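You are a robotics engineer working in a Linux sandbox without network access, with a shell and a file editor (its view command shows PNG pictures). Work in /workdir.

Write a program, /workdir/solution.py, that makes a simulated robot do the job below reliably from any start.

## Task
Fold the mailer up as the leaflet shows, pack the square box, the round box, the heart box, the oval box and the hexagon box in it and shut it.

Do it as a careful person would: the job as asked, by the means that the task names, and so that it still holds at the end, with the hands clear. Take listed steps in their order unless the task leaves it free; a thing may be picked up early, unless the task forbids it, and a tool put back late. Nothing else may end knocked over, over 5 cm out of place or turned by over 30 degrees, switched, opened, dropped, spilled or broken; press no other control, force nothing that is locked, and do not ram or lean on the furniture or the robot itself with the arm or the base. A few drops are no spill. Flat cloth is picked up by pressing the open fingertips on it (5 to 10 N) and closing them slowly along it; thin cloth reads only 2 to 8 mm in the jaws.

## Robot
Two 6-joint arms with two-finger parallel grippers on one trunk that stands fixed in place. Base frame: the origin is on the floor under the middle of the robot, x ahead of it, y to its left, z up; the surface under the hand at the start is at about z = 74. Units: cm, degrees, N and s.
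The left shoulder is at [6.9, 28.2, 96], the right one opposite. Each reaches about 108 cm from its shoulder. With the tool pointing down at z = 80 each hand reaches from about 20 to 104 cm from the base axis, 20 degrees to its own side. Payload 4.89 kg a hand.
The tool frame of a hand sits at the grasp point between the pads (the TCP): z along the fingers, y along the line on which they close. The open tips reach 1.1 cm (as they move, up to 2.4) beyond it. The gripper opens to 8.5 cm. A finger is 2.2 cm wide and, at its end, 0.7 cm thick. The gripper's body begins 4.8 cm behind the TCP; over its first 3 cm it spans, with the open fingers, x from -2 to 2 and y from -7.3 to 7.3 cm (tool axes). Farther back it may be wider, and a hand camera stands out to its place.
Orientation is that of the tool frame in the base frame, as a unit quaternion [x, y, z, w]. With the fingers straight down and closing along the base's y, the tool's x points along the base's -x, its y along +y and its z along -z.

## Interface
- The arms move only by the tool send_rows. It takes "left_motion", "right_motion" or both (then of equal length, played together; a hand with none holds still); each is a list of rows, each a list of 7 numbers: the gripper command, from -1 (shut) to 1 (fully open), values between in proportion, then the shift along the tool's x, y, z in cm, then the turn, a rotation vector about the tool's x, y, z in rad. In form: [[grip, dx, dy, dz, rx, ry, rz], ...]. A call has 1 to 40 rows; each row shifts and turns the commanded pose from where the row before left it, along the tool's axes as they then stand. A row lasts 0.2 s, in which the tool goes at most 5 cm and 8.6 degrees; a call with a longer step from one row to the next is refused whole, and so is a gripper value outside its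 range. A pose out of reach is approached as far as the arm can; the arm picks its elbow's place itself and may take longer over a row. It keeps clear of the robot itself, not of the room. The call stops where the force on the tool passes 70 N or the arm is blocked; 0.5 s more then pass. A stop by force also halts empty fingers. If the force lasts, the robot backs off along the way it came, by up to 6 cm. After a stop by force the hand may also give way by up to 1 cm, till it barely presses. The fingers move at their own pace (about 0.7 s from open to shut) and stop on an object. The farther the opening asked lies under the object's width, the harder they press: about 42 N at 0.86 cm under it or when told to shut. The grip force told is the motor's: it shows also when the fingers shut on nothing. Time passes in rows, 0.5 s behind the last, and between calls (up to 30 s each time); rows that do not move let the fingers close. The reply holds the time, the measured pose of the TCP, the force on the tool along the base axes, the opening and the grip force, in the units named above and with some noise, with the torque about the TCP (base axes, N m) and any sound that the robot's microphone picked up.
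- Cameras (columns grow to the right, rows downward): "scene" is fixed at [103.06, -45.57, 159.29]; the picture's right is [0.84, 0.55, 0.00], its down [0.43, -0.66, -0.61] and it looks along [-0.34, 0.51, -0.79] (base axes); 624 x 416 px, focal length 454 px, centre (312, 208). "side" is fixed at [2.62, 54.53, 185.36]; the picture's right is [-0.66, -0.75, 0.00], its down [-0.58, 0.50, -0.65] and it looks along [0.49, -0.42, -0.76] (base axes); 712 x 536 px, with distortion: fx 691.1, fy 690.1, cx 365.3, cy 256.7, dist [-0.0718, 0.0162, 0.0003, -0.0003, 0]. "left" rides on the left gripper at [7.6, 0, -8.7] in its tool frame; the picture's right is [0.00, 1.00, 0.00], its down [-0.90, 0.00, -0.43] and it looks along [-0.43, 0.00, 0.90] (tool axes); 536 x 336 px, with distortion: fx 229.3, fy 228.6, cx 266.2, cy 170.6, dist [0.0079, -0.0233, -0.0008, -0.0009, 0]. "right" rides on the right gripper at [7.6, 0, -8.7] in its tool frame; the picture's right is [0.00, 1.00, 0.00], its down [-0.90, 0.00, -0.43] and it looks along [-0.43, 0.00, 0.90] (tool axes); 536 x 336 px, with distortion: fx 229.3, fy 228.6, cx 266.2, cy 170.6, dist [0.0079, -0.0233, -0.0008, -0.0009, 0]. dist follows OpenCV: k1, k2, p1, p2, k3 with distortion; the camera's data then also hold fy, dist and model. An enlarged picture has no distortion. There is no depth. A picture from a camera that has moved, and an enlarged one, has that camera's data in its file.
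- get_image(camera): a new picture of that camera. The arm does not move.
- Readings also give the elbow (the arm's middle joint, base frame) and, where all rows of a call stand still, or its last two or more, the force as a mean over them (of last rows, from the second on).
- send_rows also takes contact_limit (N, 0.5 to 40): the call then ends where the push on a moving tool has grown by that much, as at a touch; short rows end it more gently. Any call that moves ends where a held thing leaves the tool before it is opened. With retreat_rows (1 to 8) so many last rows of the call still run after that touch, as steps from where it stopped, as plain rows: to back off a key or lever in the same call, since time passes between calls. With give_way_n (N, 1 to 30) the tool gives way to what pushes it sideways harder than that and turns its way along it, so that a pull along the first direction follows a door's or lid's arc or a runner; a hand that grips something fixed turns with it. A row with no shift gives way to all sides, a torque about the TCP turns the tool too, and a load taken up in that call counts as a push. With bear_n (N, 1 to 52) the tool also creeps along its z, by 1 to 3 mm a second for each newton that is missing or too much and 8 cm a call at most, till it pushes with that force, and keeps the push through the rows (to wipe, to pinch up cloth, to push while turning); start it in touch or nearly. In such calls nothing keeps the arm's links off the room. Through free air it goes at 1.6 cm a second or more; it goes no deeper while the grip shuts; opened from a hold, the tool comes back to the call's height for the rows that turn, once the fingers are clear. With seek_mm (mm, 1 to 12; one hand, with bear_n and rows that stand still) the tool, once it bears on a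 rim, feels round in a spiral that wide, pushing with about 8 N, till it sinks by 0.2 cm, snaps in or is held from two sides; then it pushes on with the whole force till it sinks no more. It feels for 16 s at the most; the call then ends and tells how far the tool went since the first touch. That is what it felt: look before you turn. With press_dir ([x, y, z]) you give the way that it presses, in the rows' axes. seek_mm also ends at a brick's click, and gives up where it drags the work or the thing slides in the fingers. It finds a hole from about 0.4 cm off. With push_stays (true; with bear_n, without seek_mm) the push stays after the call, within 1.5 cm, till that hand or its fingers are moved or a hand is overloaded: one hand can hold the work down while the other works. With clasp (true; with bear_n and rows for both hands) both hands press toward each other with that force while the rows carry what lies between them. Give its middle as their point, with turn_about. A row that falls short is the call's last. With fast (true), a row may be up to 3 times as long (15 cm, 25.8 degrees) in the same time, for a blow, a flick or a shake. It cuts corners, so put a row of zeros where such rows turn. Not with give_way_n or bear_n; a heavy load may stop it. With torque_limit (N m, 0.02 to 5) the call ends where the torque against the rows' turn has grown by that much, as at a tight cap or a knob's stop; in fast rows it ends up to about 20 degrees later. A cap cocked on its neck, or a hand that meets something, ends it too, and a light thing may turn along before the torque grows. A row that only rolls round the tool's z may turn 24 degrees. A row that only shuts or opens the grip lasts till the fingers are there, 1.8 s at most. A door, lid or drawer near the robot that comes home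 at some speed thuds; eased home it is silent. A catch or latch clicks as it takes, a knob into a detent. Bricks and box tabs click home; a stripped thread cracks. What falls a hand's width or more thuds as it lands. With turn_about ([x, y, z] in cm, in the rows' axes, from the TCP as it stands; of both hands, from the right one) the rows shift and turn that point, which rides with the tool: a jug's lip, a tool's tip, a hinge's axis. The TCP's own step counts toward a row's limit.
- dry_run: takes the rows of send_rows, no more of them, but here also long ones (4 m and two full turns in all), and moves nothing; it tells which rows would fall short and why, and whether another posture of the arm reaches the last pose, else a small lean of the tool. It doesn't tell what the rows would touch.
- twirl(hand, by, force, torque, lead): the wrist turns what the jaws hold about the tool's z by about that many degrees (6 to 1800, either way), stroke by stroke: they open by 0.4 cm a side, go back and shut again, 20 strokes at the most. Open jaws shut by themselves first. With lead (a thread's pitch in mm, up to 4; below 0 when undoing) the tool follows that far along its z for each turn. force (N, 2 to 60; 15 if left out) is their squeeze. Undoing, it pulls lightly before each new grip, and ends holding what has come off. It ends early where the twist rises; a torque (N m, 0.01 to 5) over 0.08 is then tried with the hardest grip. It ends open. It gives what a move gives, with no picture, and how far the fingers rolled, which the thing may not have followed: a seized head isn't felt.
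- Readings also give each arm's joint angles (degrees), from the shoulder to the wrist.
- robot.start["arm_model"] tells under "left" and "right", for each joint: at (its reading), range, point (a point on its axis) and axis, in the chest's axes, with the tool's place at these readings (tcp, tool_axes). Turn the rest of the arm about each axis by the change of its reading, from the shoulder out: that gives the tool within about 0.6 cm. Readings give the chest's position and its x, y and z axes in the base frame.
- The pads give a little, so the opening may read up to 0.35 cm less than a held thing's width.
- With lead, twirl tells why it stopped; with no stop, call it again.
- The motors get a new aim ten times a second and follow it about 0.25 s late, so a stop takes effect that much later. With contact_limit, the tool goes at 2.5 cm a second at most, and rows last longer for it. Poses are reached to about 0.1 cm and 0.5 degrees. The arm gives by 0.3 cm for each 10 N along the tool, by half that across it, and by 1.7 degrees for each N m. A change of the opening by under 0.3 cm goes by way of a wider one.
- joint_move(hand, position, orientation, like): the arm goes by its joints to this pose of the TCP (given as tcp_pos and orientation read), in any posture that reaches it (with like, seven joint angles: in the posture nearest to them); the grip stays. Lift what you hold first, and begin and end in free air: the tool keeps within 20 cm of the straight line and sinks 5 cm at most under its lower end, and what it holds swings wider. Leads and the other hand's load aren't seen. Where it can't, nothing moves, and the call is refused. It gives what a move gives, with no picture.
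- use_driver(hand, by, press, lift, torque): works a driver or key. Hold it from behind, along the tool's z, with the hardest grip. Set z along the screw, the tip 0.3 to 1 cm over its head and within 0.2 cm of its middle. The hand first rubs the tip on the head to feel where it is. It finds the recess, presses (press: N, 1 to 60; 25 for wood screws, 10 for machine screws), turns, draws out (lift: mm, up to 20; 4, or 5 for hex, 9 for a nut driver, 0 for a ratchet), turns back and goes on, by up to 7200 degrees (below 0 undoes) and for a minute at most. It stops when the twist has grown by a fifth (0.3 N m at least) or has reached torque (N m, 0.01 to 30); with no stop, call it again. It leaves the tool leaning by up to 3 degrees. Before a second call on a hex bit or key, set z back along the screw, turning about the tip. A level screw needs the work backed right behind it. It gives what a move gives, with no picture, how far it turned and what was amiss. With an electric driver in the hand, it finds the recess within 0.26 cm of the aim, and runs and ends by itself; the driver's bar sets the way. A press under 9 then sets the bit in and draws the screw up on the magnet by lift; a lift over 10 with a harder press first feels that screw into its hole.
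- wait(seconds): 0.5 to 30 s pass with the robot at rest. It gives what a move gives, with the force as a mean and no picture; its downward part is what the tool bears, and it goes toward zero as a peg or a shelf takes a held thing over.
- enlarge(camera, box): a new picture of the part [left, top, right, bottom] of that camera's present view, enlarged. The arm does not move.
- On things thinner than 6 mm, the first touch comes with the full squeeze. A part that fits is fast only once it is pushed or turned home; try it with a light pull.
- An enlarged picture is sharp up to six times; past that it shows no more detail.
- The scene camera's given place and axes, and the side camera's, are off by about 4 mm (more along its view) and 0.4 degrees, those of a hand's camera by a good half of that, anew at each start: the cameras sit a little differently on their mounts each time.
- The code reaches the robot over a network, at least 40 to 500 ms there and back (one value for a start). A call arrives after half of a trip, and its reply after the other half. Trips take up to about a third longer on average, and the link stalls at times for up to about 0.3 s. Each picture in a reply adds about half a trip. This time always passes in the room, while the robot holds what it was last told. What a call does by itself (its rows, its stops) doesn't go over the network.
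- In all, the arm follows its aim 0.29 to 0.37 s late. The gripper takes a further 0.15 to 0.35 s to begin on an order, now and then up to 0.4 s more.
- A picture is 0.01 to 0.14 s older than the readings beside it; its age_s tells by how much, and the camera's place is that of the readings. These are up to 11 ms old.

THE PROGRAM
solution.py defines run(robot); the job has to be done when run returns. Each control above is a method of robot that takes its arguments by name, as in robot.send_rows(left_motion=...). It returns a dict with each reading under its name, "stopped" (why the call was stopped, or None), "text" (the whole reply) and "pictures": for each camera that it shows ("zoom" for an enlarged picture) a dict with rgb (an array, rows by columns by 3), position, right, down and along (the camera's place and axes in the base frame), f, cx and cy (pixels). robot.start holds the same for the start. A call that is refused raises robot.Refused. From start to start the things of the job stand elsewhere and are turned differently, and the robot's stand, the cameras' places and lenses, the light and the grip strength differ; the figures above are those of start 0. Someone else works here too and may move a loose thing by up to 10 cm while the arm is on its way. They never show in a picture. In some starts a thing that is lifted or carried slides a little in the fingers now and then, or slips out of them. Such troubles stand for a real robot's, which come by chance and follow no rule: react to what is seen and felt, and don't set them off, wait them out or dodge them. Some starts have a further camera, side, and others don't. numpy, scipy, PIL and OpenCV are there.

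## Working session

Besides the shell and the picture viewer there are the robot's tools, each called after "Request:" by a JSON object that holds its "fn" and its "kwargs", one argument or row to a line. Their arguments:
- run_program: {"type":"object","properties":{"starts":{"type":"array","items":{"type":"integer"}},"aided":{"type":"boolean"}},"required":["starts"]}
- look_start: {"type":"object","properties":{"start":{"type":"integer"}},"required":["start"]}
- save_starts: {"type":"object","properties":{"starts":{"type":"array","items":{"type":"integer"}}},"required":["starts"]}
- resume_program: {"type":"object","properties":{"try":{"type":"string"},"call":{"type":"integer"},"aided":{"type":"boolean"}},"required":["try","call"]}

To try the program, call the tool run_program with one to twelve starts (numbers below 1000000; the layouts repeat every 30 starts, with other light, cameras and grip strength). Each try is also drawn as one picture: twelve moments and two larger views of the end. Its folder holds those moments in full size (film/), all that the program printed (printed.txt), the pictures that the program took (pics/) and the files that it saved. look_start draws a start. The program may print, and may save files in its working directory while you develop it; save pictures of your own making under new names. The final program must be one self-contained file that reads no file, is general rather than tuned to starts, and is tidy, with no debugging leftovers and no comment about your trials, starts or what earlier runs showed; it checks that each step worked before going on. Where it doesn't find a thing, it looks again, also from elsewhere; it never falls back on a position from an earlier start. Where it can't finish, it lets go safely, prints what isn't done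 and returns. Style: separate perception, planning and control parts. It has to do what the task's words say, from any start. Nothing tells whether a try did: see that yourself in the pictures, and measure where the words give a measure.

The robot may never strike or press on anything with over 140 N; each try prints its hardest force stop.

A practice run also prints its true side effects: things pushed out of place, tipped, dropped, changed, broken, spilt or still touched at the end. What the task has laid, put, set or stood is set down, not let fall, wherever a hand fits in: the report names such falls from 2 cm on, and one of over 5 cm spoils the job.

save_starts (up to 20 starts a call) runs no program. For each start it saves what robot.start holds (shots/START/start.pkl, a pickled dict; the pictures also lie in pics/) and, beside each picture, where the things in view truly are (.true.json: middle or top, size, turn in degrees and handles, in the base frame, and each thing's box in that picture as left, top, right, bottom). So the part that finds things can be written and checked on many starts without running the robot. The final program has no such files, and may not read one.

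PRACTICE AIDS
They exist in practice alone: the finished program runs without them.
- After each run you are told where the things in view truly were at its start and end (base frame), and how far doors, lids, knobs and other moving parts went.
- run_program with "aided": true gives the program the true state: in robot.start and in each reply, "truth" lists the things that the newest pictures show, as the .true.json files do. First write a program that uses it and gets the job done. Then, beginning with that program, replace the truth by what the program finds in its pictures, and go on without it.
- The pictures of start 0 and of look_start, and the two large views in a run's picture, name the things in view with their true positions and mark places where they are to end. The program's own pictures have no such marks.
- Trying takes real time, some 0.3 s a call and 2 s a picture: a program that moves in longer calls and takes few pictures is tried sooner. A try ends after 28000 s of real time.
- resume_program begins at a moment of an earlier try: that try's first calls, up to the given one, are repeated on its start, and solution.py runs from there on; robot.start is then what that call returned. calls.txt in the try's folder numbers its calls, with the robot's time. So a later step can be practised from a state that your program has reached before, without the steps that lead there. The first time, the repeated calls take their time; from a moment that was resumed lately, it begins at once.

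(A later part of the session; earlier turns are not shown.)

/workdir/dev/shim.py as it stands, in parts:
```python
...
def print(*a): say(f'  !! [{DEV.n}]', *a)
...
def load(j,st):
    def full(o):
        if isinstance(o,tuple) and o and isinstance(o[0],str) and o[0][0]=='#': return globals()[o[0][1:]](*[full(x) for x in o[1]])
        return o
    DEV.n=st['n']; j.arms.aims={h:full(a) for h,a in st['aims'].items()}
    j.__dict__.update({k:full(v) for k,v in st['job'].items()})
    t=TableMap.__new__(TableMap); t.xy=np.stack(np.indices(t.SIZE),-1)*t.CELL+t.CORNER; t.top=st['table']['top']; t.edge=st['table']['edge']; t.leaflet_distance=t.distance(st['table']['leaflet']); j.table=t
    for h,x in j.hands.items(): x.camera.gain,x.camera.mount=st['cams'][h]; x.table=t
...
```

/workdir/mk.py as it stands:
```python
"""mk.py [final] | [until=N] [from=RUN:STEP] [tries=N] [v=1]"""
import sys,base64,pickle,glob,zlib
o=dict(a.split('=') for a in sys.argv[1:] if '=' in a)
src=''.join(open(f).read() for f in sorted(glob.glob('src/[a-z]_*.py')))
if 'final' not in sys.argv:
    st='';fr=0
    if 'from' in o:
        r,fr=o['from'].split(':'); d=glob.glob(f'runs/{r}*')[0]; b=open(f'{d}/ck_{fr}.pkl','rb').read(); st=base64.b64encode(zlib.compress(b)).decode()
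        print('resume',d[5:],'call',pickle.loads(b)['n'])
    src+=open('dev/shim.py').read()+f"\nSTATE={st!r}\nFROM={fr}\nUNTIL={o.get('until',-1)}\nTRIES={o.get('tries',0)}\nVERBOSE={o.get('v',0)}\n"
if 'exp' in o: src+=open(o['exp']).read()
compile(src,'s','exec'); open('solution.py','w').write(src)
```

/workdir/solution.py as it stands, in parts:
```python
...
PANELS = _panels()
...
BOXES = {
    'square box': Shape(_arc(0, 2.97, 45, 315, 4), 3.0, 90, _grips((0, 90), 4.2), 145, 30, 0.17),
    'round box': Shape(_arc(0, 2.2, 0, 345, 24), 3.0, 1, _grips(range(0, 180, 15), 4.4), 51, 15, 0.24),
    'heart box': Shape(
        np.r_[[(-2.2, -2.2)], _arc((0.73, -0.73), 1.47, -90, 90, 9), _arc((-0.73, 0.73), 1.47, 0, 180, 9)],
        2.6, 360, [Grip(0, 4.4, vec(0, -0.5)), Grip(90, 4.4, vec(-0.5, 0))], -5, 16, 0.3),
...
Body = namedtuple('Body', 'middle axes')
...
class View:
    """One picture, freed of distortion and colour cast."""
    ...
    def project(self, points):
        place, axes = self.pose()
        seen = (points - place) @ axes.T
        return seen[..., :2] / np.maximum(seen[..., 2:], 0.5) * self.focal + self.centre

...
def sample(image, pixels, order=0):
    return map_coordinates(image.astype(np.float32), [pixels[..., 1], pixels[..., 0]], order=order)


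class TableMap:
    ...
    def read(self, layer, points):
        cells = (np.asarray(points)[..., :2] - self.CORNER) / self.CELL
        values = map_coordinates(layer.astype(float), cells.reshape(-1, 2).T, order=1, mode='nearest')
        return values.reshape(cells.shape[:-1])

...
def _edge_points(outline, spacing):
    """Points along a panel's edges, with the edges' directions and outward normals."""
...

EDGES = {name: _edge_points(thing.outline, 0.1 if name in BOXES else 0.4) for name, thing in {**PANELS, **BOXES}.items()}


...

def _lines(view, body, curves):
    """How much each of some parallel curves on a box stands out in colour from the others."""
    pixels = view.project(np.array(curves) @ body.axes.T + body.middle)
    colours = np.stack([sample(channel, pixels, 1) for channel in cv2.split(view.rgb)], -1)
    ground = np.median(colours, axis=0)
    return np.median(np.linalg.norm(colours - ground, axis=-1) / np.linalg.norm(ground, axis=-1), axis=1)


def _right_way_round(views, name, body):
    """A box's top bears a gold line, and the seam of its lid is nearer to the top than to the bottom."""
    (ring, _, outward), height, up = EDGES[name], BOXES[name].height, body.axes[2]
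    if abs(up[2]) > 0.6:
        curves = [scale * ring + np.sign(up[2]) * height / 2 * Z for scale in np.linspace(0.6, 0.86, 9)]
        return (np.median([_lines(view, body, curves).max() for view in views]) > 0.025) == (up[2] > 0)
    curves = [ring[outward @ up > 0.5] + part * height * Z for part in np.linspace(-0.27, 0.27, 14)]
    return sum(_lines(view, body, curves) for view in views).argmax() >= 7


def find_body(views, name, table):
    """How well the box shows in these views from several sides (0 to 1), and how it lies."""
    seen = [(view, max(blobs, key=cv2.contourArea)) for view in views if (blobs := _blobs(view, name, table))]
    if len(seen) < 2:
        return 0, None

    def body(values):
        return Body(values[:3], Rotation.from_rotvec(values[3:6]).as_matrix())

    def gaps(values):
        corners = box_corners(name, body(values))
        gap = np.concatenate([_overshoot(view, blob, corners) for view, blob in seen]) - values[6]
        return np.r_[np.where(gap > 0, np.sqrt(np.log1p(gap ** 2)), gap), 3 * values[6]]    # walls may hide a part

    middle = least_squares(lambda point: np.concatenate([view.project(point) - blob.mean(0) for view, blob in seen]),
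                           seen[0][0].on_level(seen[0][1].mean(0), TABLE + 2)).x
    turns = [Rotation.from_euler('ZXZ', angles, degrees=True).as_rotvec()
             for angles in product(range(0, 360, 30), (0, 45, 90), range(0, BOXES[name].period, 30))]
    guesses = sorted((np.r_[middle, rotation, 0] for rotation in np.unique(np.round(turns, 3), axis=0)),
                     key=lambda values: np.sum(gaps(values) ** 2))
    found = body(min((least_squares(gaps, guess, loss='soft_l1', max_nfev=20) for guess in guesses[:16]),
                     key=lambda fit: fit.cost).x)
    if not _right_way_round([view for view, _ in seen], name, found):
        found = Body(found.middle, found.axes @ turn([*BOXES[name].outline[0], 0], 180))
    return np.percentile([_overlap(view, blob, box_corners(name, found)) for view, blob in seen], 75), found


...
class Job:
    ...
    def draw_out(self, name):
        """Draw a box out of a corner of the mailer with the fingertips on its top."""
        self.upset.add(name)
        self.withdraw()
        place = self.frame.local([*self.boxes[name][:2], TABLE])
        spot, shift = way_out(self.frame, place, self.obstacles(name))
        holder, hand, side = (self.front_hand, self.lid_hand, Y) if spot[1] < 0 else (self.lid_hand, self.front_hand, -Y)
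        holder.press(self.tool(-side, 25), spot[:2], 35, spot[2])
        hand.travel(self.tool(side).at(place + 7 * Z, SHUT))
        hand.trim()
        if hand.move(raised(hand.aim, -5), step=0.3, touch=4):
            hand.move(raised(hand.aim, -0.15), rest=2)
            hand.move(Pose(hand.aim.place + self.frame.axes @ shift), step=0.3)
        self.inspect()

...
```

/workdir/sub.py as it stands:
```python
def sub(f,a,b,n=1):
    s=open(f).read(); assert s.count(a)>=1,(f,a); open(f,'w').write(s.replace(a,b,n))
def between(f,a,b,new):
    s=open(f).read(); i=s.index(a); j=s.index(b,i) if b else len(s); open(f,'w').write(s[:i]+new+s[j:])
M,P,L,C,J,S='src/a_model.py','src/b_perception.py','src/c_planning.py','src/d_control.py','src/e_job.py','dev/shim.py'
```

```bash
cd /workdir && python3 - <<'E'
from sub import *
between(P,'def _lines(','def find_body(','''def _lines(view, body, curves):
    """How much each of some parallel curves on a box stands out in colour from those beside it."""
    pixels = view.project(np.array(curves) @ body.axes.T + body.middle)
    colours = np.stack([sample(channel, pixels, 1) for channel in cv2.split(view.rgb)], -1)
    ground = (colours[:-4] + colours[4:]) / 2
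    return np.median(np.linalg.norm(colours[2:-2] - ground, axis=-1) / (ground.max(-1) + 1e-9), axis=1)


def _right_way_round(views, name, body):
    """A box's top bears a gold line, and the seam of its lid is nearer to the top than to the bottom."""
    (ring, _, outward), height, up = EDGES[name], BOXES[name].height, body.axes[2]
    if abs(up[2]) > 0.6:
        curves = [scale * ring + np.sign(up[2]) * height / 2 * Z for scale in np.linspace(0.54, 0.9, 13)]
        return (np.mean([_lines(view, body, curves).max() for view in views]) > 0.02) == (up[2] > 0)
    curves = [ring[outward @ up > 0.5] + part * height * Z for part in np.linspace(-0.36, 0.36, 14)]
    return sum(_lines(view, body, curves) for view in views).argmax() >= 5


''')
sub(J,'''        holder, hand, side = (self.front_hand, self.lid_hand, Y) if spot[1] < 0 else (self.lid_hand, self.front_hand, -Y)
''','''        side = Y if spot[1] < 0 else -Y
        holder, hand = (self.front_hand, self.lid_hand) if spot[1] < 0 else (self.lid_hand, self.front_hand)
''')
sub(P,'''EDGES = {name: _edge_points(thing.outline, 0.1 if name in BOXES else 0.4) for name, thing in {**PANELS, **BOXES}.items()}
''','''EDGES = {name: _edge_points(thing.outline, spacing)
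         for things, spacing in ((PANELS, 0.4), (BOXES, 0.1)) for name, thing in things.items()}
''')
E
python3 mk.py final && awk 'length>120{print FILENAME":"FNR": "length}' solution.py; python3 -m pyflakes solution.py 2>&1 | head; cat > /tmp/t.py <<'E'
import sys; sys.path.insert(0,'/workdir')
from tb import *
from tb import _right_way_round
bad=[]
for i,(d,n,name,vs,b,tilt) in enumerate(pickle.load(open('dev/bodies2.pkl','rb'))):
    V=[]
    for x in vs:
        v=View.__new__(View); v.__dict__.update(x); v.rgb=v.rgb.astype(np.float32); v.pose=lambda p=x['pose']:p; V.append(v)
    b=Body(*b)
    if not _right_way_round(V,name,b): bad.append((i,name,round(b.axes[2,2],2),tilt))
print(bad)
E
python3 /tmp/t.py
python3 - <<'E'
import ast,re
s=open('/workdir/solution.py').read()
t=ast.parse(s)
names=set()
for n in ast.walk(t):
    if isinstance(n,(ast.FunctionDef,ast.ClassDef)): names.add(n.name)
    if isinstance(n,ast.Name) and isinstance(n.ctx,ast.Store): names.add(n.id)
    if isinstance(n,ast.Attribute) and isinstance(n.ctx,ast.Store): names.add(n.attr)
    if isinstance(n,ast.arg): names.add(n.arg)
    if isinstance(n,ast.alias): names.add(n.asname or n.name)
print([n for n in names if len(re.findall(r'\b'+re.escape(n)+r'\b',s))<2])
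E
```

```text
python3.13: No module named pyflakes
[(133, 'round box', np.float64(0.01), 90), (136, 'round box', np.float64(-1.0), 0)]
['run']
```

```bash
cd /workdir && python3 mk.py
```

```text
(no output)
```

Request:
{"fn": "run_program", "kwargs": {
  "starts": [40,41,42,43,44,45,46,47,48,49]
}}

```text
start 40: the program ran to its end; ended at 934 s after 372 calls; force stops 0; side effects: none; picture: runs/063_start40/film.png
truly, at the start (base frame, cm): mailer middle [84.0, 0.3, 74.1], turned 24.0 degrees; square box middle [96.7, -25.9, 75.5], turned 102.0 degrees; mailer inside top [83.9, 0.4, 74.3], turned 24.0 degrees; round box middle [89.9, 33.5, 75.5], turned 21.0 degrees; heart box middle [87.1, -22.9, 75.3], turned -21.0 degrees; oval box middle [96.0, 46.2, 75.4], turned -15.0 degrees; hexagon box middle [77.1, -23.9, 75.5], turned 67.0 degrees; mailer left front ear middle [77.6, -12.9, 74.1], turned to -0.0 degrees (shut 90.0, open 0.0); mailer left side middle [73.7, -4.3, 74.1], turned to 0.0 degrees (shut 90.0, open 0.0); mailer inner wall middle [89.7, -12.5, 74.1], turned to 0.0 degrees (shut 90.0, open 0.0); mailer wall top middle [88.7, -10.3, 74.1], turned to -0.0 degrees (shut 90.0, open 0.0); mailer front wall middle [87.7, -8.2, 74.1], turned to -0.0 degrees (shut 90.0, open 0.0); mailer left back ear middle [70.0, 4.0, 74.1], turned to 0.0 degrees (shut 90.0, open 0.0)
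truly, at the end (base frame, cm): mailer middle [74.9, -10.1, 74.1], turned 0.0 degrees; square box middle [80.4, -12.7, 75.8], turned 90.0 degrees; mailer inside top [74.9, -10.0, 74.3], turned 0.0 degrees; round box middle [69.6, -12.3, 75.8], turned 20.0 degrees; heart box middle [76.9, -7.7, 75.6], turned 45.0 degrees; oval box middle [75.0, -12.7, 75.7], turned 1.0 degrees; hexagon box middle [70.3, -7.2, 75.8], turned 150.0 degrees; mailer left front ear middle [68.3, -17.0, 76.2], turned to 89.5 degrees (shut 90.0, open 0.0); mailer wall top middle [74.9, -17.0, 78.2], turned to 93.1 degrees (shut 90.0, open 0.0); mailer front wall middle [74.9, -17.3, 76.2], turned to 89.3 degrees (shut 90.0, open 0.0); mailer inner wall middle [74.9, -16.6, 76.2], turned to 86.0 degrees (shut 90.0, open 0.0); mailer lid flap middle [74.9, -16.2, 76.5], turned to 85.9 degrees (shut 90.0, open 0.0); mailer right front ear middle [81.5, -17.0, 76.2], turned to 89.5 degrees (shut 90.0, open 0.0); mailer left side middle [65.8, -10.1, 76.2], turned to 89.4 degrees (shut 90.0, open 0.0); mailer left lid wing middle [66.4, -9.7, 76.7], turned to 94.8 degrees (shut 90.0, open 0.0); mailer lid middle [74.9, -9.4, 78.2], turned to 93.5 degrees (shut 90.0, open 0.0)
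truly, parts that move: mailer left front ear turns from 90 (shut) to 0 (open) degrees: -0 at the start, -61.2 to 143.5 on the way, 89.5 at the end; mailer left side turns from 90 (shut) to 0 (open) degrees: 0 at the start, -2.2 to 155.1 on the way, 89.4 at the end; mailer inner wall turns from 90 (shut) to 0 (open) degrees: 0 at the start, -0.1 to 109 on the way, 86 at the end; mailer wall top turns from 90 (shut) to 0 (open) degrees: -0 at the start, -0.1 to 98.5 on the way, 93.1 at the end; mailer front wall turns from 90 (shut) to 0 (open) degrees: -0 at the start, -0 to 90.7 on the way, 89.3 at the end; mailer left back ear turns from 90 (shut) to 0 (open) degrees: 0 at the start, -61.1 to 141.1 on the way, 84.8 at the end; mailer lid flap turns from 90 (shut) to 0 (open) degrees: 0 at the start, 0 to 131.5 on the way, 85.9 at the end; mailer lid turns from 90 (shut) to 0 (open) degrees: -0 at the start, -19.8 to 93.5 on the way, 93.5 at the end
11 shut the lid: call 371 t=927 
cpu 50 t 934.0

start 41: the program ran to its end; ended at 976 s after 399 calls; force stops 0; side effects: none; picture: runs/063_start41/film.png
truly, at the start (base frame, cm): mailer middle [83.5, -13.7, 74.1], turned 0.0 degrees; square box middle [70.2, -34.0, 75.5], turned 63.0 degrees; mailer inside top [83.5, -13.5, 74.3], turned 0.0 degrees; round box middle [80.1, 23.0, 75.5], turned -124.0 degrees; heart box middle [75.9, -43.6, 75.3], turned -152.0 degrees; oval box middle [69.3, 7.9, 75.4], turned -110.0 degrees; hexagon box middle [85.7, -35.8, 75.5], turned 1.0 degrees; mailer left front ear middle [72.3, -23.0, 74.1], turned to -0.0 degrees (shut 90.0, open 0.0); mailer left lid wing middle [73.3, 4.6, 74.1], turned to 0.0 degrees (shut 90.0, open 0.0); mailer left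 back ear middle [72.3, -4.5, 74.1], turned to 0.0 degrees (shut 90.0, open 0.0); mailer left side middle [72.3, -13.6, 74.1], turned to 0.0 degrees (shut 90.0, open 0.0); mailer lid flap middle [83.6, 12.5, 74.1], turned to 0.0 degrees (shut 90.0, open 0.0); mailer lid middle [83.5, 4.3, 74.1], turned to 0.0 degrees (shut 90.0, open 0.0); mailer inner wall middle [83.4, -27.6, 74.1], turned to 0.0 degrees (shut 90.0, open 0.0); mailer wall top middle [83.5, -25.3, 74.1], turned to -0.0 degrees (shut 90.0, open 0.0); mailer front wall middle [83.5, -22.9, 74.1], turned to -0.0 degrees (shut 90.0, open 0.0)
truly, at the end (base frame, cm): mailer middle [73.4, -8.9, 74.1], turned -2.0 degrees; square box middle [78.8, -11.5, 75.8], turned 87.0 degrees; mailer inside top [73.4, -8.7, 74.3], turned -2.0 degrees; round box middle [67.8, -11.0, 75.8], turned -124.0 degrees; heart box middle [74.1, -6.1, 75.6], turned -49.0 degrees; oval box middle [73.3, -11.5, 75.7], turned -180.0 degrees; hexagon box middle [68.6, -5.7, 75.8], turned 88.0 degrees; mailer wall top middle [73.2, -15.8, 78.3], turned to 87.6 degrees (shut 90.0, open 0.0); mailer left front ear middle [66.6, -15.5, 76.2], turned to 89.5 degrees (shut 90.0, open 0.0); mailer front wall middle [73.2, -16.1, 76.2], turned to 89.3 degrees (shut 90.0, open 0.0); mailer inner wall middle [73.2, -15.4, 76.3], turned to 91.4 degrees (shut 90.0, open 0.0); mailer lid flap middle [73.2, -14.9, 76.8], turned to 86.7 degrees (shut 90.0, open 0.0); mailer right front ear middle [79.8, -16.0, 76.2], turned to 89.5 degrees (shut 90.0, open 0.0); mailer left side middle [64.3, -8.6, 76.2], turned to 89.4 degrees (shut 90.0, open 0.0); mailer left lid wing middle [64.8, -8.2, 76.8], turned to 94.0 degrees (shut 90.0, open 0.0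); mailer lid middle [73.4, -8.2, 78.3], turned to 92.6 degrees (shut 90.0, open 0.0)
truly, parts that move: mailer left front ear turns from 90 (shut) to 0 (open) degrees: -0 at the start, -29 to 141.3 on the way, 89.5 at the end; mailer left lid wing turns from 90 (shut) to 0 (open) degrees: 0 at the start, -0.1 to 161.7 on the way, 94 at the end; mailer left back ear turns from 90 (shut) to 0 (open) degrees: 0 at the start, -29 to 139 on the way, 83.9 at the end; mailer left side turns from 90 (shut) to 0 (open) degrees: 0 at the start, -1.9 to 146.7 on the way, 89.4 at the end; mailer lid flap turns from 90 (shut) to 0 (open) degrees: 0 at the start, 0 to 133.6 on the way, 86.7 at the end; mailer lid turns from 90 (shut) to 0 (open) degrees: 0 at the start, -19.5 to 92.6 on the way, 92.6 at the end; mailer inner wall turns from 90 (shut) to 0 (open) degrees: 0 at the start, -0.1 to 122.4 on the way, 91.4 at the end; mailer wall top turns from 90 (shut) to 0 (open) degrees: -0 at the start, -0 to 95.3 on the way, 87.6 at the end
  !! [280] pack the heart box: stopped in row 13 (right hand): the held thing left the tool; the commanded pose is now the measured one
11 shut the lid: call 398 t=970 
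cpu 55 t 976.2

start 42: the program ran to its end; ended at 943 s after 375 calls; force stops 0; side effects: none; picture: runs/063_start42/film.png
truly, at the start (base frame, cm): mailer middle [79.9, -0.8, 74.1], turned -5.0 degrees; square box middle [73.9, -23.2, 75.5], turned 16.0 degrees; mailer inside top [80.0, -0.6, 74.3], turned -5.0 degrees; round box middle [60.8, 17.6, 75.5], turned 57.0 degrees; heart box middle [92.0, -37.8, 75.3], turned 23.0 degrees; oval box middle [87.8, 32.4, 75.4], turned -103.0 degrees; hexagon box middle [67.4, -30.7, 75.5], turned 11.0 degrees; mailer left back ear middle [69.6, 9.4, 74.1], turned to 0.0 degrees (shut 90.0, open 0.0); mailer left lid wing middle [71.4, 18.3, 74.1], turned to 0.0 degrees (shut 90.0, open 0.0); mailer left side middle [68.8, 0.3, 74.1], turned to 0.0 degrees (shut 90.0, open 0.0); mailer left front ear middle [67.9, -9.1, 74.1], turned to -0.0 degrees (shut 90.0, open 0.0); mailer back wall middle [80.8, 8.4, 74.1], turned to -0.0 degrees (shut 90.0, open 0.0); mailer lid middle [81.6, 17.1, 74.1], turned to 0.0 degrees (shut 90.0, open 0.0); mailer lid flap middle [82.3, 25.3, 74.1], turned to 0.0 degrees (shut 90.0, open 0.0); mailer inner wall middle [78.7, -14.7, 74.1], turned to 0.0 degrees (shut 90.0, open 0.0); mailer wall top middle [78.9, -12.3, 74.1], turned to -0.0 degrees (shut 90.0, open 0.0)
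truly, at the end (base frame, cm): mailer middle [68.3, -9.0, 74.1], turned -1.0 degrees; square box middle [73.6, -11.6, 75.8], turned -1.0 degrees; mailer inside top [68.3, -8.8, 74.3], turned -1.0 degrees; round box middle [62.8, -11.2, 75.8], turned 71.0 degrees; heart box middle [70.5, -5.3, 75.6], turned 135.0 degrees; oval box middle [68.1, -11.5, 75.7], turned -180.0 degrees; hexagon box middle [63.7, -5.8, 75.8], turned 88.0 degrees; mailer wall top middle [68.1, -15.9, 78.3], turned to 88.3 degrees (shut 90.0, open 0.0); mailer left front ear middle [61.5, -15.7, 76.2], turned to 89.5 degrees (shut 90.0, open 0.0); mailer front wall middle [68.1, -16.2, 76.2], turned to 89.3 degrees (shut 90.0, open 0.0); mailer inner wall middle [68.1, -15.5, 76.3], turned to 90.7 degrees (shut 90.0, open 0.0); mailer lid flap middle [68.2, -15.0, 76.7], turned to 86.7 degrees (shut 90.0, open 0.0); mailer right front ear middle [74.7, -16.0, 76.2], turned to 89.5 degrees (shut 90.0, open 0.0); mailer lid middle [68.3, -8.3, 78.3], turned to 92.6 degrees (shut 90.0, open 0.0); mailer left lid wing middle [59.7, -8.3, 76.8], turned to 94.4 degrees (shut 90.0, open 0.0); mailer left side middle [59.1, -8.8, 76.2], turned to 89.4 degrees (shut 90.0, open 0.0)
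truly, parts that move: mailer left back ear turns from 90 (shut) to 0 (open) degrees: 0 at the start, -37.9 to 137.8 on the way, 84.1 at the end; mailer left lid wing turns from 90 (shut) to 0 (open) degrees: 0 at the start, -0.8 to 163.9 on the way, 94.4 at the end; mailer left side turns from 90 (shut) to 0 (open) degrees: 0 at the start, -1.3 to 148.7 on the way, 89.4 at the end; mailer left front ear turns from 90 (shut) to 0 (open) degrees: -0 at the start, -37.9 to 141.4 on the way, 89.5 at the end; mailer back wall turns from 90 (shut) to 0 (open) degrees: -0 at the start, -0.2 to 90.6 on the way, 86.9 at the end; mailer lid turns from 90 (shut) to 0 (open) degrees: 0 at the start, -23.6 to 92.6 on the way, 92.6 at the end; mailer lid flap turns from 90 (shut) to 0 (open) degrees: 0 at the start, -0.1 to 133.3 on the way, 86.7 at the end; mailer inner wall turns from 90 (shut) to 0 (open) degrees: 0 at the start, -0.1 to 108.7 on the way, 90.7 at the end
11 shut the lid: call 374 t=936 
cpu 54 t 942.7

start 43: the program ran to its end; ended at 472 s after 176 calls; force stops 0; side effects: none; picture: runs/063_start43/film.png
truly, at the start (base frame, cm): mailer middle [79.0, 5.8, 74.1], turned -172.0 degrees; square box middle [73.1, -29.5, 75.5], turned -125.0 degrees; mailer inside top [79.0, 5.6, 74.3], turned -172.0 degrees; round box middle [73.4, 32.4, 75.5], turned -131.0 degrees; heart box middle [108.9, -18.6, 75.3], turned 116.0 degrees; oval box middle [99.7, 27.6, 75.4], turned -62.0 degrees; hexagon box middle [81.9, -32.9, 75.5], turned -91.0 degrees; mailer right front ear middle [66.7, 13.6, 74.1], turned to -0.0 degrees (shut 90.0, open 0.0); mailer right side middle [67.9, 4.3, 74.1], turned to 0.0 degrees (shut 90.0, open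 0.0); mailer right lid wing middle [71.3, -13.6, 74.1], turned to 0.0 degrees (shut 90.0, open 0.0); mailer inner wall middle [77.2, 19.6, 74.1], turned to 0.0 degrees (shut 90.0, open 0.0); mailer lid flap middle [82.4, -20.2, 74.1], turned to 0.0 degrees (shut 90.0, open 0.0); mailer wall top middle [77.5, 17.3, 74.1], turned to -0.0 degrees (shut 90.0, open 0.0); mailer front wall middle [77.8, 14.9, 74.1], turned to -0.0 degrees (shut 90.0, open 0.0); mailer lid middle [81.4, -12.0, 74.1], turned to 0.0 degrees (shut 90.0, open 0.0); mailer right back ear middle [69.1, -4.8, 74.1], turned to 0.0 degrees (shut 90.0, open 0.0)
truly, at the end (base frame, cm): mailer middle [73.7, 8.7, 74.2], turned -179.0 degrees; square box middle [73.1, -29.5, 75.5], turned -125.0 degrees; mailer inside top [73.7, 8.5, 74.3], turned -179.0 degrees; round box middle [73.4, 32.4, 75.5], turned -131.0 degrees; heart box middle [108.9, -18.6, 75.3], turned 116.0 degrees; oval box middle [99.7, 27.6, 75.4], turned -62.0 degrees; hexagon box middle [81.9, -32.9, 75.5], turned -91.0 degrees; mailer left front ear middle [80.5, 16.0, 76.5], turned to 80.2 degrees (shut 90.0, open 0.0); mailer right front ear middle [66.5, 15.7, 76.6], turned to 82.0 degrees (shut 90.0, open 0.0); mailer lid middle [74.0, -9.2, 74.1], turned to 0.0 degrees (shut 90.0, open 0.0); mailer front wall middle [73.5, 17.9, 74.2], turned to 0.1 degrees (shut 90.0, open 0.0); mailer left side middle [83.1, 8.8, 76.2], turned to 82.3 degrees (shut 90.0, open 0.0); mailer lid flap middle [74.1, -17.5, 74.2], turned to 0.0 degrees (shut 90.0, open 0.0); mailer right side middle [64.2, 8.5, 76.2], turned to 80.0 degrees (shut 90.0, open 0.0); mailer wall top middle [73.5, 20.3, 74.2], turned to -0.0 degrees (shut 90.0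, open 0.0); mailer inner wall middle [73.4, 22.6, 74.2], turned to 0.0 degrees (shut 90.0, open 0.0)
truly, parts that move: mailer right front ear turns from 90 (shut) to 0 (open) degrees: -0 at the start, -52.8 to 142.7 on the way, 82 at the end; mailer right side turns from 90 (shut) to 0 (open) degrees: 0 at the start, -0.1 to 152.6 on the way, 80 at the end; mailer right lid wing turns from 90 (shut) to 0 (open) degrees: 0 at the start, 0 to 0 on the way, 0 at the end; mailer inner wall turns from 90 (shut) to 0 (open) degrees: 0 at the start, 0 to 0 on the way, 0 at the end; mailer lid flap turns from 90 (shut) to 0 (open) degrees: 0 at the start, 0 to 0 on the way, 0 at the end; mailer wall top turns from 90 (shut) to 0 (open) degrees: -0 at the start, -0 to -0 on the way, -0 at the end; mailer front wall turns from 90 (shut) to 0 (open) degrees: -0 at the start, -0 to 0.1 on the way, 0.1 at the end; mailer lid turns from 90 (shut) to 0 (open) degrees: 0 at the start, -0.3 to 0 on the way, 0 at the end
  !! [100] fold the ears in: an ear is not folded in
  !! [119] fold the ears in: an ear is not folded in
  !! [138] fold the ears in: an ear is not folded in
  !! [157] fold the ears in: an ear is not folded in
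  !! [176] fold the ears in: an ear is not folded in
FAILED in fold the ears in call 176 Failure('no success in 5 tries')
cpu 49 t 470.9

start 44: the program ran to its end; ended at 994 s after 357 calls; force stops 0; side effects: none; picture: runs/063_start44/film.png
truly, at the start (base frame, cm): mailer middle [76.0, -5.9, 74.1], turned 19.0 degrees; square box middle [79.9, -27.2, 75.5], turned 158.0 degrees; mailer inside top [76.0, -5.8, 74.3], turned 19.0 degrees; round box middle [70.4, 27.3, 75.5], turned 149.0 degrees; heart box middle [70.6, -30.1, 75.3], turned 144.0 degrees; oval box middle [87.2, 16.8, 75.4], turned 125.0 degrees; hexagon box middle [91.2, -33.0, 75.5], turned 38.0 degrees; mailer lid flap middle [67.7, 18.9, 74.1], turned to 0.0 degrees (shut 90.0, open 0.0); mailer left front ear middle [68.4, -18.4, 74.1], turned to -0.0 degrees (shut 90.0, open 0.0); mailer lid middle [70.3, 11.1, 74.1], turned to 0.0 degrees (shut 90.0, open 0.0); mailer right lid wing middle [80.0, 14.6, 74.1], turned to 0.0 degrees (shut 90.0, open 0.0); mailer left side middle [65.4, -9.5, 74.1], turned to 0.0 degrees (shut 90.0, open 0.0); mailer inner wall middle [80.5, -19.2, 74.1], turned to 0.0 degrees (shut 90.0, open 0.0); mailer wall top middle [79.7, -16.9, 74.1], turned to -0.0 degrees (shut 90.0, open 0.0); mailer left lid wing middle [60.5, 8.1, 74.1], turned to 0.0 degrees (shut 90.0, open 0.0); mailer front wall middle [79.0, -14.7, 74.1], turned to -0.0 degrees (shut 90.0, open 0.0)
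truly, at the end (base frame, cm): mailer middle [68.8, -9.3, 74.1], turned -1.0 degrees; square box middle [74.0, -12.1, 75.8], turned 178.0 degrees; mailer inside top [68.8, -9.1, 74.3], turned -1.0 degrees; round box middle [63.3, -11.6, 75.8], turned 144.0 degrees; heart box middle [69.8, -5.6, 75.6], turned -137.0 degrees; oval box middle [68.7, -11.9, 75.7], turned 180.0 degrees; hexagon box middle [64.0, -6.3, 75.8], turned 149.0 degrees; mailer wall top middle [68.7, -16.2, 78.2], turned to 91.6 degrees (shut 90.0, open 0.0); mailer left front ear middle [62.1, -16.0, 76.2], turned to 89.5 degrees (shut 90.0, open 0.0); mailer front wall middle [68.7, -16.5, 76.2], turned to 89.3 degrees (shut 90.0, open 0.0); mailer lid flap middle [68.7, -15.3, 76.8], turned to 86.7 degrees (shut 90.0, open 0.0); mailer inner wall middle [68.7, -15.8, 76.2], turned to 87.4 degrees (shut 90.0, open 0.0); mailer right front ear middle [75.3, -16.3, 76.2], turned to 89.5 degrees (shut 90.0, open 0.0); mailer lid middle [68.8, -8.6, 78.3], turned to 92.5 degrees (shut 90.0, open 0.0); mailer left lid wing middle [60.3, -8.7, 76.8], turned to 94.9 degrees (shut 90.0, open 0.0); mailer left side middle [59.6, -9.2, 76.2], turned to 89.4 degrees (shut 90.0, open 0.0)
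truly, parts that move: mailer lid flap turns from 90 (shut) to 0 (open) degrees: 0 at the start, 0 to 132.6 on the way, 86.7 at the end; mailer left front ear turns from 90 (shut) to 0 (open) degrees: -0 at the start, -54.1 to 140.1 on the way, 89.5 at the end; mailer lid turns from 90 (shut) to 0 (open) degrees: 0 at the start, -23.6 to 92.5 on the way, 92.5 at the end; mailer right lid wing turns from 90 (shut) to 0 (open) degrees: 0 at the start, 0 to 159.1 on the way, 94.9 at the end; mailer left side turns from 90 (shut) to 0 (open) degrees: 0 at the start, -0.7 to 153 on the way, 89.4 at the end; mailer inner wall turns from 90 (shut) to 0 (open) degrees: 0 at the start, -0.2 to 108.6 on the way, 87.4 at the end; mailer wall top turns from 90 (shut) to 0 (open) degrees: -0 at the start, -0 to 98 on the way, 91.6 at the end; mailer left lid wing turns from 90 (shut) to 0 (open) degrees: 0 at the start, 0 to 160.6 on the way, 94.9 at the end
11 shut the lid: call 356 t=986 
cpu 49 t 993.5

start 45: the program ran to its end; ended at 899 s after 364 calls; force stops 0; side effects: none; picture: runs/063_start45/film.png
truly, at the start (base frame, cm): mailer middle [82.3, -9.2, 74.1], turned 2.0 degrees; square box middle [72.3, -39.2, 75.5], turned -118.0 degrees; mailer inside top [82.3, -9.0, 74.3], turned 2.0 degrees; round box middle [66.6, -3.6, 75.5], turned 173.0 degrees; heart box middle [79.3, -48.2, 75.3], turned 50.0 degrees; oval box middle [75.1, 24.3, 75.4], turned -58.0 degrees; hexagon box middle [89.9, -33.6, 75.5], turned -149.0 degrees; mailer left lid wing middle [71.4, 8.6, 74.1], turned to 0.0 degrees (shut 90.0, open 0.0); mailer left back ear middle [70.8, -0.5, 74.1], turned to 0.0 degrees (shut 90.0, open 0.0); mailer lid flap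 middle [81.3, 17.0, 74.1], turned to 0.0 degrees (shut 90.0, open 0.0); mailer lid middle [81.6, 8.7, 74.1], turned to 0.0 degrees (shut 90.0, open 0.0); mailer left front ear middle [71.5, -19.0, 74.1], turned to -0.0 degrees (shut 90.0, open 0.0); mailer back wall middle [81.9, 0.0, 74.1], turned to -0.0 degrees (shut 90.0, open 0.0); mailer left side middle [71.1, -9.6, 74.1], turned to 0.0 degrees (shut 90.0, open 0.0); mailer inner wall middle [82.8, -23.1, 74.1], turned to 0.0 degrees (shut 90.0, open 0.0); mailer wall top middle [82.7, -20.8, 74.1], turned to -0.0 degrees (shut 90.0, open 0.0)
truly, at the end (base frame, cm): mailer middle [73.9, -9.5, 74.1], turned -2.0 degrees; square box middle [79.5, -12.2, 75.8], turned -91.0 degrees; mailer inside top [73.9, -9.3, 74.3], turned -2.0 degrees; round box middle [68.5, -11.7, 75.8], turned 145.0 degrees; heart box middle [76.1, -5.7, 75.6], turned 133.0 degrees; oval box middle [73.6, -12.2, 75.7], turned -1.0 degrees; hexagon box middle [69.3, -6.5, 75.8], turned -33.0 degrees; mailer left front ear middle [67.1, -16.2, 76.2], turned to 89.5 degrees (shut 90.0, open 0.0); mailer wall top middle [73.7, -16.4, 78.2], turned to 92.0 degrees (shut 90.0, open 0.0); mailer front wall middle [73.7, -16.7, 76.2], turned to 89.3 degrees (shut 90.0, open 0.0); mailer lid flap middle [73.7, -15.5, 76.8], turned to 86.7 degrees (shut 90.0, open 0.0); mailer inner wall middle [73.7, -16.0, 76.2], turned to 87.0 degrees (shut 90.0, open 0.0); mailer right front ear middle [80.3, -16.5, 76.1], turned to 89.5 degrees (shut 90.0, open 0.0); mailer left side middle [64.7, -9.3, 76.2], turned to 89.4 degrees (shut 90.0, open 0.0); mailer left lid wing middle [65.3, -8.9, 76.8], turned to 94.7 degrees (shut 90.0, open 0.0); mailer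 lid middle [73.9, -8.8, 78.3], turned to 92.5 degrees (shut 90.0, open 0.0)
truly, parts that move: mailer left lid wing turns from 90 (shut) to 0 (open) degrees: 0 at the start, 0 to 163.3 on the way, 94.7 at the end; mailer left back ear turns from 90 (shut) to 0 (open) degrees: 0 at the start, -49.5 to 140.6 on the way, 84.3 at the end; mailer lid flap turns from 90 (shut) to 0 (open) degrees: 0 at the start, 0 to 136.5 on the way, 86.7 at the end; mailer lid turns from 90 (shut) to 0 (open) degrees: 0 at the start, -15.8 to 92.5 on the way, 92.5 at the end; mailer left front ear turns from 90 (shut) to 0 (open) degrees: -0 at the start, -49.6 to 139.8 on the way, 89.5 at the end; mailer back wall turns from 90 (shut) to 0 (open) degrees: -0 at the start, -0.2 to 90.6 on the way, 86.9 at the end; mailer left side turns from 90 (shut) to 0 (open) degrees: 0 at the start, -0.8 to 151.7 on the way, 89.4 at the end; mailer inner wall turns from 90 (shut) to 0 (open) degrees: 0 at the start, -0.2 to 117.3 on the way, 87 at the end
11 shut the lid: call 363 t=892 
cpu 48 t 899.4

start 46: the program ran to its end; ended at 866 s after 358 calls; force stops 0; side effects: none; picture: runs/063_start46/film.png
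truly, at the start (base frame, cm): mailer middle [81.2, -5.4, 74.1], turned -10.0 degrees; square box middle [88.2, -37.4, 75.5], turned -96.0 degrees; mailer inside top [81.2, -5.3, 74.3], turned -10.0 degrees; round box middle [87.5, 28.0, 75.5], turned -117.0 degrees; heart box middle [72.4, -37.5, 75.3], turned 54.0 degrees; oval box middle [99.0, 23.8, 75.4], turned -123.0 degrees; hexagon box middle [83.5, -26.8, 75.5], turned 95.0 degrees; mailer left lid wing middle [74.2, 14.3, 74.1], turned to 0.0 degrees (shut 90.0, open 0.0); mailer lid flap middle [85.7, 20.4, 74.1], turned to 0.0 degrees (shut 90.0, open 0.0); mailer left back ear middle [71.7, 5.5, 74.1], turned to 0.0 degrees (shut 90.0, open 0.0); mailer lid middle [84.2, 12.2, 74.1], turned to 0.0 degrees (shut 90.0, open 0.0); mailer left front ear middle [68.5, -12.8, 74.1], turned to -0.0 degrees (shut 90.0, open 0.0); mailer inner wall middle [78.8, -19.2, 74.1], turned to 0.0 degrees (shut 90.0, open 0.0); mailer wall top middle [79.2, -16.9, 74.1], turned to -0.0 degrees (shut 90.0, open 0.0); mailer back wall middle [82.8, 3.7, 74.1], turned to -0.0 degrees (shut 90.0, open 0.0); mailer front wall middle [79.6, -14.5, 74.1], turned to -0.0 degrees (shut 90.0, open 0.0)
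truly, at the end (base frame, cm): mailer middle [68.4, -8.8, 74.1], turned 1.0 degrees; square box middle [73.7, -11.0, 75.8], turned -90.0 degrees; mailer inside top [68.4, -8.6, 74.3], turned 1.0 degrees; round box middle [62.9, -11.2, 75.8], turned -118.0 degrees; heart box middle [70.2, -5.1, 75.6], turned 137.0 degrees; oval box middle [68.2, -11.3, 75.7], turned -179.0 degrees; hexagon box middle [63.5, -5.6, 75.8], turned -149.0 degrees; mailer wall top middle [68.5, -15.6, 78.3], turned to 84.6 degrees (shut 90.0, open 0.0); mailer left front ear middle [61.9, -15.7, 76.2], turned to 89.5 degrees (shut 90.0, open 0.0); mailer front wall middle [68.5, -15.9, 76.2], turned to 89.3 degrees (shut 90.0, open 0.0); mailer inner wall middle [68.5, -15.2, 76.3], turned to 94.3 degrees (shut 90.0, open 0.0); mailer lid flap middle [68.5, -14.9, 76.0], turned to 87.1 degrees (shut 90.0, open 0.0); mailer right front ear middle [75.1, -15.5, 76.2], turned to 89.5 degrees (shut 90.0, open 0.0); mailer lid middle [68.4, -8.2, 77.9], turned to 93.1 degrees (shut 90.0, open 0.0); mailer left side middle [59.2, -8.9, 76.2], turned to 89.4 degrees (shut 90.0, open 0.0); mailer left lid wing middle [59.8, -8.5, 76.4], turned to 93.1 degrees (shut 90.0, open 0.0)
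truly, parts that move: mailer left lid wing turns from 90 (shut) to 0 (open) degrees: 0 at the start, -0.9 to 160.6 on the way, 93.1 at the end; mailer lid flap turns from 90 (shut) to 0 (open) degrees: 0 at the start, 0 to 132 on the way, 87.1 at the end; mailer left back ear turns from 90 (shut) to 0 (open) degrees: 0 at the start, -38.9 to 137.7 on the way, 83.7 at the end; mailer lid turns from 90 (shut) to 0 (open) degrees: 0 at the start, -21.1 to 93.1 on the way, 93.1 at the end; mailer left front ear turns from 90 (shut) to 0 (open) degrees: -0 at the start, -39 to 139.2 on the way, 89.5 at the end; mailer inner wall turns from 90 (shut) to 0 (open) degrees: 0 at the start, -0.2 to 124.5 on the way, 94.3 at the end; mailer wall top turns from 90 (shut) to 0 (open) degrees: -0 at the start, -0 to 95.3 on the way, 84.6 at the end; mailer back wall turns from 90 (shut) to 0 (open) degrees: -0 at the start, -0.2 to 90.6 on the way, 89.8 at the end
11 shut the lid: call 357 t=859 
cpu 48 t 865.6

start 47: the program ran to its end; ended at 936 s after 365 calls; force stops 0; side effects: none; picture: runs/063_start47/film.png
truly, at the start (base frame, cm): mailer middle [77.1, -12.4, 74.1], turned 21.0 degrees; square box middle [78.9, -37.2, 75.5], turned 174.0 degrees; mailer inside top [77.0, -12.2, 74.3], turned 21.0 degrees; round box middle [65.4, 25.6, 75.5], turned 12.0 degrees; heart box middle [62.6, -32.3, 75.3], turned -45.0 degrees; oval box middle [87.0, 20.6, 75.4], turned 97.0 degrees; hexagon box middle [98.3, -34.1, 75.5], turned -96.0 degrees; mailer left lid wing middle [61.1, 1.0, 74.1], turned to 0.0 degrees (shut 90.0, open 0.0); mailer lid flap middle [67.9, 12.1, 74.1], turned to 0.0 degrees (shut 90.0, open 0.0); mailer lid middle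 [70.8, 4.4, 74.1], turned to -0.0 degrees (shut 90.0, open 0.0); mailer left back ear middle [63.4, -7.8, 74.1], turned to 0.0 degrees (shut 90.0, open 0.0); mailer back wall middle [73.8, -3.8, 74.1], turned to -0.0 degrees (shut 90.0, open 0.0); mailer left front ear middle [69.9, -25.1, 74.1], turned to -0.0 degrees (shut 90.0, open 0.0); mailer right lid wing middle [80.3, 8.2, 74.1], turned to 0.0 degrees (shut 90.0, open 0.0); mailer left side middle [66.6, -16.4, 74.1], turned to 0.0 degrees (shut 90.0, open 0.0); mailer right back ear middle [84.3, 0.1, 74.1], turned to 0.0 degrees (shut 90.0, open 0.0)
truly, at the end (base frame, cm): mailer middle [68.8, -8.9, 74.1], turned 0.0 degrees; square box middle [74.3, -11.2, 75.8], turned 180.0 degrees; mailer inside top [68.8, -8.7, 74.3], turned 0.0 degrees; round box middle [63.1, -11.3, 75.8], turned 16.0 degrees; heart box middle [71.0, -6.6, 75.6], turned 41.0 degrees; oval box middle [68.8, -11.5, 75.7], turned 179.0 degrees; hexagon box middle [64.1, -6.0, 75.8], turned -30.0 degrees; mailer wall top middle [68.9, -15.8, 78.3], turned to 89.1 degrees (shut 90.0, open 0.0); mailer left front ear middle [62.3, -15.8, 76.2], turned to 89.5 degrees (shut 90.0, open 0.0); mailer front wall middle [68.9, -16.1, 76.2], turned to 89.3 degrees (shut 90.0, open 0.0); mailer lid flap middle [68.9, -14.9, 76.8], turned to 86.8 degrees (shut 90.0, open 0.0); mailer inner wall middle [68.9, -15.4, 76.2], turned to 89.9 degrees (shut 90.0, open 0.0); mailer right front ear middle [75.5, -15.7, 76.2], turned to 89.5 degrees (shut 90.0, open 0.0); mailer left lid wing middle [60.3, -8.5, 76.8], turned to 95.3 degrees (shut 90.0, open 0.0); mailer left side middle [59.7, -8.9, 76.2], turned to 89.4 degrees (shut 90.0, open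 0.0); mailer lid middle [68.8, -8.2, 78.3], turned to 92.4 degrees (shut 90.0, open 0.0)
truly, parts that move: mailer left lid wing turns from 90 (shut) to 0 (open) degrees: 0 at the start, 0 to 166.6 on the way, 95.3 at the end; mailer lid flap turns from 90 (shut) to 0 (open) degrees: 0 at the start, -0.1 to 138.3 on the way, 86.8 at the end; mailer lid turns from 90 (shut) to 0 (open) degrees: -0 at the start, -16.8 to 92.4 on the way, 92.4 at the end; mailer left back ear turns from 90 (shut) to 0 (open) degrees: 0 at the start, -53.5 to 137.8 on the way, 83.8 at the end; mailer back wall turns from 90 (shut) to 0 (open) degrees: -0 at the start, -0.2 to 90.6 on the way, 86.9 at the end; mailer left front ear turns from 90 (shut) to 0 (open) degrees: -0 at the start, -53.6 to 139.4 on the way, 89.5 at the end; mailer right lid wing turns from 90 (shut) to 0 (open) degrees: 0 at the start, 0 to 164.3 on the way, 97.9 at the end; mailer left side turns from 90 (shut) to 0 (open) degrees: 0 at the start, -1.6 to 152.8 on the way, 89.4 at the end
11 shut the lid: call 364 t=928 
cpu 50 t 935.8

start 48: the program ran to its end; ended at 917 s after 358 calls; force stops 0; side effects: none; picture: runs/063_start48/film.png
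truly, at the start (base frame, cm): mailer middle [82.4, -11.0, 74.1], turned -7.0 degrees; square box middle [97.7, -34.3, 75.5], turned -85.0 degrees; mailer inside top [82.5, -10.9, 74.3], turned -7.0 degrees; round box middle [70.6, 22.8, 75.5], turned 37.0 degrees; heart box middle [76.5, -37.8, 75.3], turned 111.0 degrees; oval box middle [84.9, 35.5, 75.4], turned -177.0 degrees; hexagon box middle [89.3, -37.4, 75.5], turned 101.0 degrees; mailer inner wall middle [80.7, -24.9, 74.1], turned to 0.0 degrees (shut 90.0, open 0.0); mailer left lid wing middle [74.5, 8.3, 74.1], turned to 0.0 degrees (shut 90.0, open 0.0); mailer left front ear middle [70.2, -19.0, 74.1], turned to -0.0 degrees (shut 90.0, open 0.0); mailer left back ear middle [72.5, -0.6, 74.1], turned to 0.0 degrees (shut 90.0, open 0.0); mailer wall top middle [81.0, -22.6, 74.1], turned to -0.0 degrees (shut 90.0, open 0.0); mailer front wall middle [81.3, -20.2, 74.1], turned to -0.0 degrees (shut 90.0, open 0.0); mailer left side middle [71.3, -9.7, 74.1], turned to 0.0 degrees (shut 90.0, open 0.0); mailer lid middle [84.6, 6.8, 74.1], turned to 0.0 degrees (shut 90.0, open 0.0); mailer lid flap middle [85.6, 15.0, 74.1], turned to 0.0 degrees (shut 90.0, open 0.0)
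truly, at the end (base frame, cm): mailer middle [74.0, -8.6, 74.1], turned -2.0 degrees; square box middle [79.2, -10.9, 75.8], turned -92.0 degrees; mailer inside top [74.0, -8.5, 74.3], turned -2.0 degrees; round box middle [68.4, -10.8, 75.8], turned 45.0 degrees; heart box middle [75.0, -4.5, 75.6], turned -139.0 degrees; oval box middle [73.8, -11.3, 75.7], turned 177.0 degrees; hexagon box middle [69.2, -5.4, 75.8], turned -152.0 degrees; mailer left front ear middle [67.1, -15.2, 76.2], turned to 89.5 degrees (shut 90.0, open 0.0); mailer wall top middle [73.7, -15.5, 78.3], turned to 80.0 degrees (shut 90.0, open 0.0); mailer front wall middle [73.7, -15.8, 76.2], turned to 89.4 degrees (shut 90.0, open 0.0); mailer inner wall middle [73.7, -15.1, 76.4], turned to 98.8 degrees (shut 90.0, open 0.0); mailer lid flap middle [73.8, -14.7, 76.7], turned to 86.4 degrees (shut 90.0, open 0.0); mailer right front ear middle [80.3, -15.7, 76.2], turned to 89.5 degrees (shut 90.0, open 0.0); mailer left side middle [64.8, -8.3, 76.2], turned to 89.4 degrees (shut 90.0, open 0.0); mailer left lid wing middle [65.4, -7.9, 76.7], turned to 93.1 degrees (shut 90.0, open 0.0); mailer lid middle [74.0, -7.9, 78.3], turned to 92.9 degrees (shut 90.0, open 0.0)
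truly, parts that move: mailer inner wall turns from 90 (shut) to 0 (open) degrees: 0 at the start, -0.1 to 122.6 on the way, 98.8 at the end; mailer left lid wing turns from 90 (shut) to 0 (open) degrees: 0 at the start, 0 to 166.5 on the way, 93.1 at the end; mailer left front ear turns from 90 (shut) to 0 (open) degrees: -0 at the start, -35.9 to 142.5 on the way, 89.5 at the end; mailer left back ear turns from 90 (shut) to 0 (open) degrees: 0 at the start, -35.9 to 132.2 on the way, 82.1 at the end; mailer wall top turns from 90 (shut) to 0 (open) degrees: -0 at the start, -0 to 95.4 on the way, 80 at the end; mailer front wall turns from 90 (shut) to 0 (open) degrees: -0 at the start, -0.1 to 90.7 on the way, 89.4 at the end; mailer left side turns from 90 (shut) to 0 (open) degrees: 0 at the start, 0 to 148.3 on the way, 89.4 at the end; mailer lid turns from 90 (shut) to 0 (open) degrees: 0 at the start, -12.9 to 93 on the way, 92.9 at the end
11 shut the lid: call 357 t=910 
cpu 48 t 916.5

start 49: the program ran to its end; ended at 912 s after 359 calls; force stops 0; side effects: none; picture: runs/063_start49/film.png
truly, at the start (base frame, cm): mailer middle [77.2, -10.8, 74.1], turned -5.0 degrees; square box middle [71.2, -37.0, 75.5], turned -166.0 degrees; mailer inside top [77.2, -10.6, 74.3], turned -5.0 degrees; round box middle [85.2, 21.4, 75.5], turned -106.0 degrees; heart box middle [92.7, -37.0, 75.3], turned -83.0 degrees; oval box middle [65.6, 19.9, 75.4], turned -72.0 degrees; hexagon box middle [103.0, -36.0, 75.5], turned -12.0 degrees; mailer left lid wing middle [68.6, 8.2, 74.1], turned to 0.0 degrees (shut 90.0, open 0.0); mailer left back ear middle [66.9, -0.7, 74.1], turned to 0.0 degrees (shut 90.0, open 0.0); mailer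 left front ear middle [65.3, -19.2, 74.1], turned to -0.0 degrees (shut 90.0, open 0.0); mailer inner wall middle [76.0, -24.7, 74.1], turned to 0.0 degrees (shut 90.0, open 0.0); mailer wall top middle [76.2, -22.4, 74.1], turned to -0.0 degrees (shut 90.0, open 0.0); mailer front wall middle [76.4, -20.0, 74.1], turned to -0.0 degrees (shut 90.0, open 0.0); mailer lid middle [78.8, 7.1, 74.1], turned to 0.0 degrees (shut 90.0, open 0.0); mailer lid flap middle [79.5, 15.3, 74.1], turned to 0.0 degrees (shut 90.0, open 0.0); mailer left side middle [66.1, -9.8, 74.1], turned to 0.0 degrees (shut 90.0, open 0.0)
truly, at the end (base frame, cm): mailer middle [69.5, -9.4, 74.1], turned 0.0 degrees; square box middle [74.8, -11.7, 75.8], turned -180.0 degrees; mailer inside top [69.5, -9.2, 74.3], turned 0.0 degrees; round box middle [63.9, -11.9, 75.8], turned -106.0 degrees; heart box middle [71.7, -7.2, 75.6], turned 43.0 degrees; oval box middle [69.5, -12.2, 75.7], turned 0.0 degrees; hexagon box middle [64.8, -6.8, 75.8], turned 90.0 degrees; mailer wall top middle [69.4, -16.2, 78.3], turned to 87.2 degrees (shut 90.0, open 0.0); mailer left front ear middle [62.8, -16.2, 76.2], turned to 89.5 degrees (shut 90.0, open 0.0); mailer front wall middle [69.4, -16.5, 76.2], turned to 89.3 degrees (shut 90.0, open 0.0); mailer lid flap middle [69.4, -15.4, 76.8], turned to 86.8 degrees (shut 90.0, open 0.0); mailer inner wall middle [69.4, -15.8, 76.3], turned to 91.8 degrees (shut 90.0, open 0.0); mailer right front ear middle [76.0, -16.2, 76.2], turned to 89.5 degrees (shut 90.0, open 0.0); mailer left lid wing middle [60.9, -8.9, 76.8], turned to 94.9 degrees (shut 90.0, open 0.0); mailer left side middle [60.3, -9.3, 76.2], turned to 89.4 degrees (shut 90.0, open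 0.0); mailer lid middle [69.5, -8.6, 78.3], turned to 92.5 degrees (shut 90.0, open 0.0)
truly, parts that move: mailer left lid wing turns from 90 (shut) to 0 (open) degrees: 0 at the start, 0 to 162.7 on the way, 94.9 at the end; mailer left back ear turns from 90 (shut) to 0 (open) degrees: 0 at the start, -49.9 to 136 on the way, 83.9 at the end; mailer left front ear turns from 90 (shut) to 0 (open) degrees: -0 at the start, -50 to 138.5 on the way, 89.5 at the end; mailer inner wall turns from 90 (shut) to 0 (open) degrees: 0 at the start, -0.2 to 122.8 on the way, 91.8 at the end; mailer wall top turns from 90 (shut) to 0 (open) degrees: -0 at the start, -0 to 95.5 on the way, 87.2 at the end; mailer front wall turns from 90 (shut) to 0 (open) degrees: -0 at the start, -0.1 to 90.7 on the way, 89.3 at the end; mailer lid turns from 90 (shut) to 0 (open) degrees: 0 at the start, -20.5 to 92.5 on the way, 92.5 at the end; mailer lid flap turns from 90 (shut) to 0 (open) degrees: 0 at the start, 0 to 134.5 on the way, 86.8 at the end
11 shut the lid: call 358 t=905 
cpu 48 t 911.7
```

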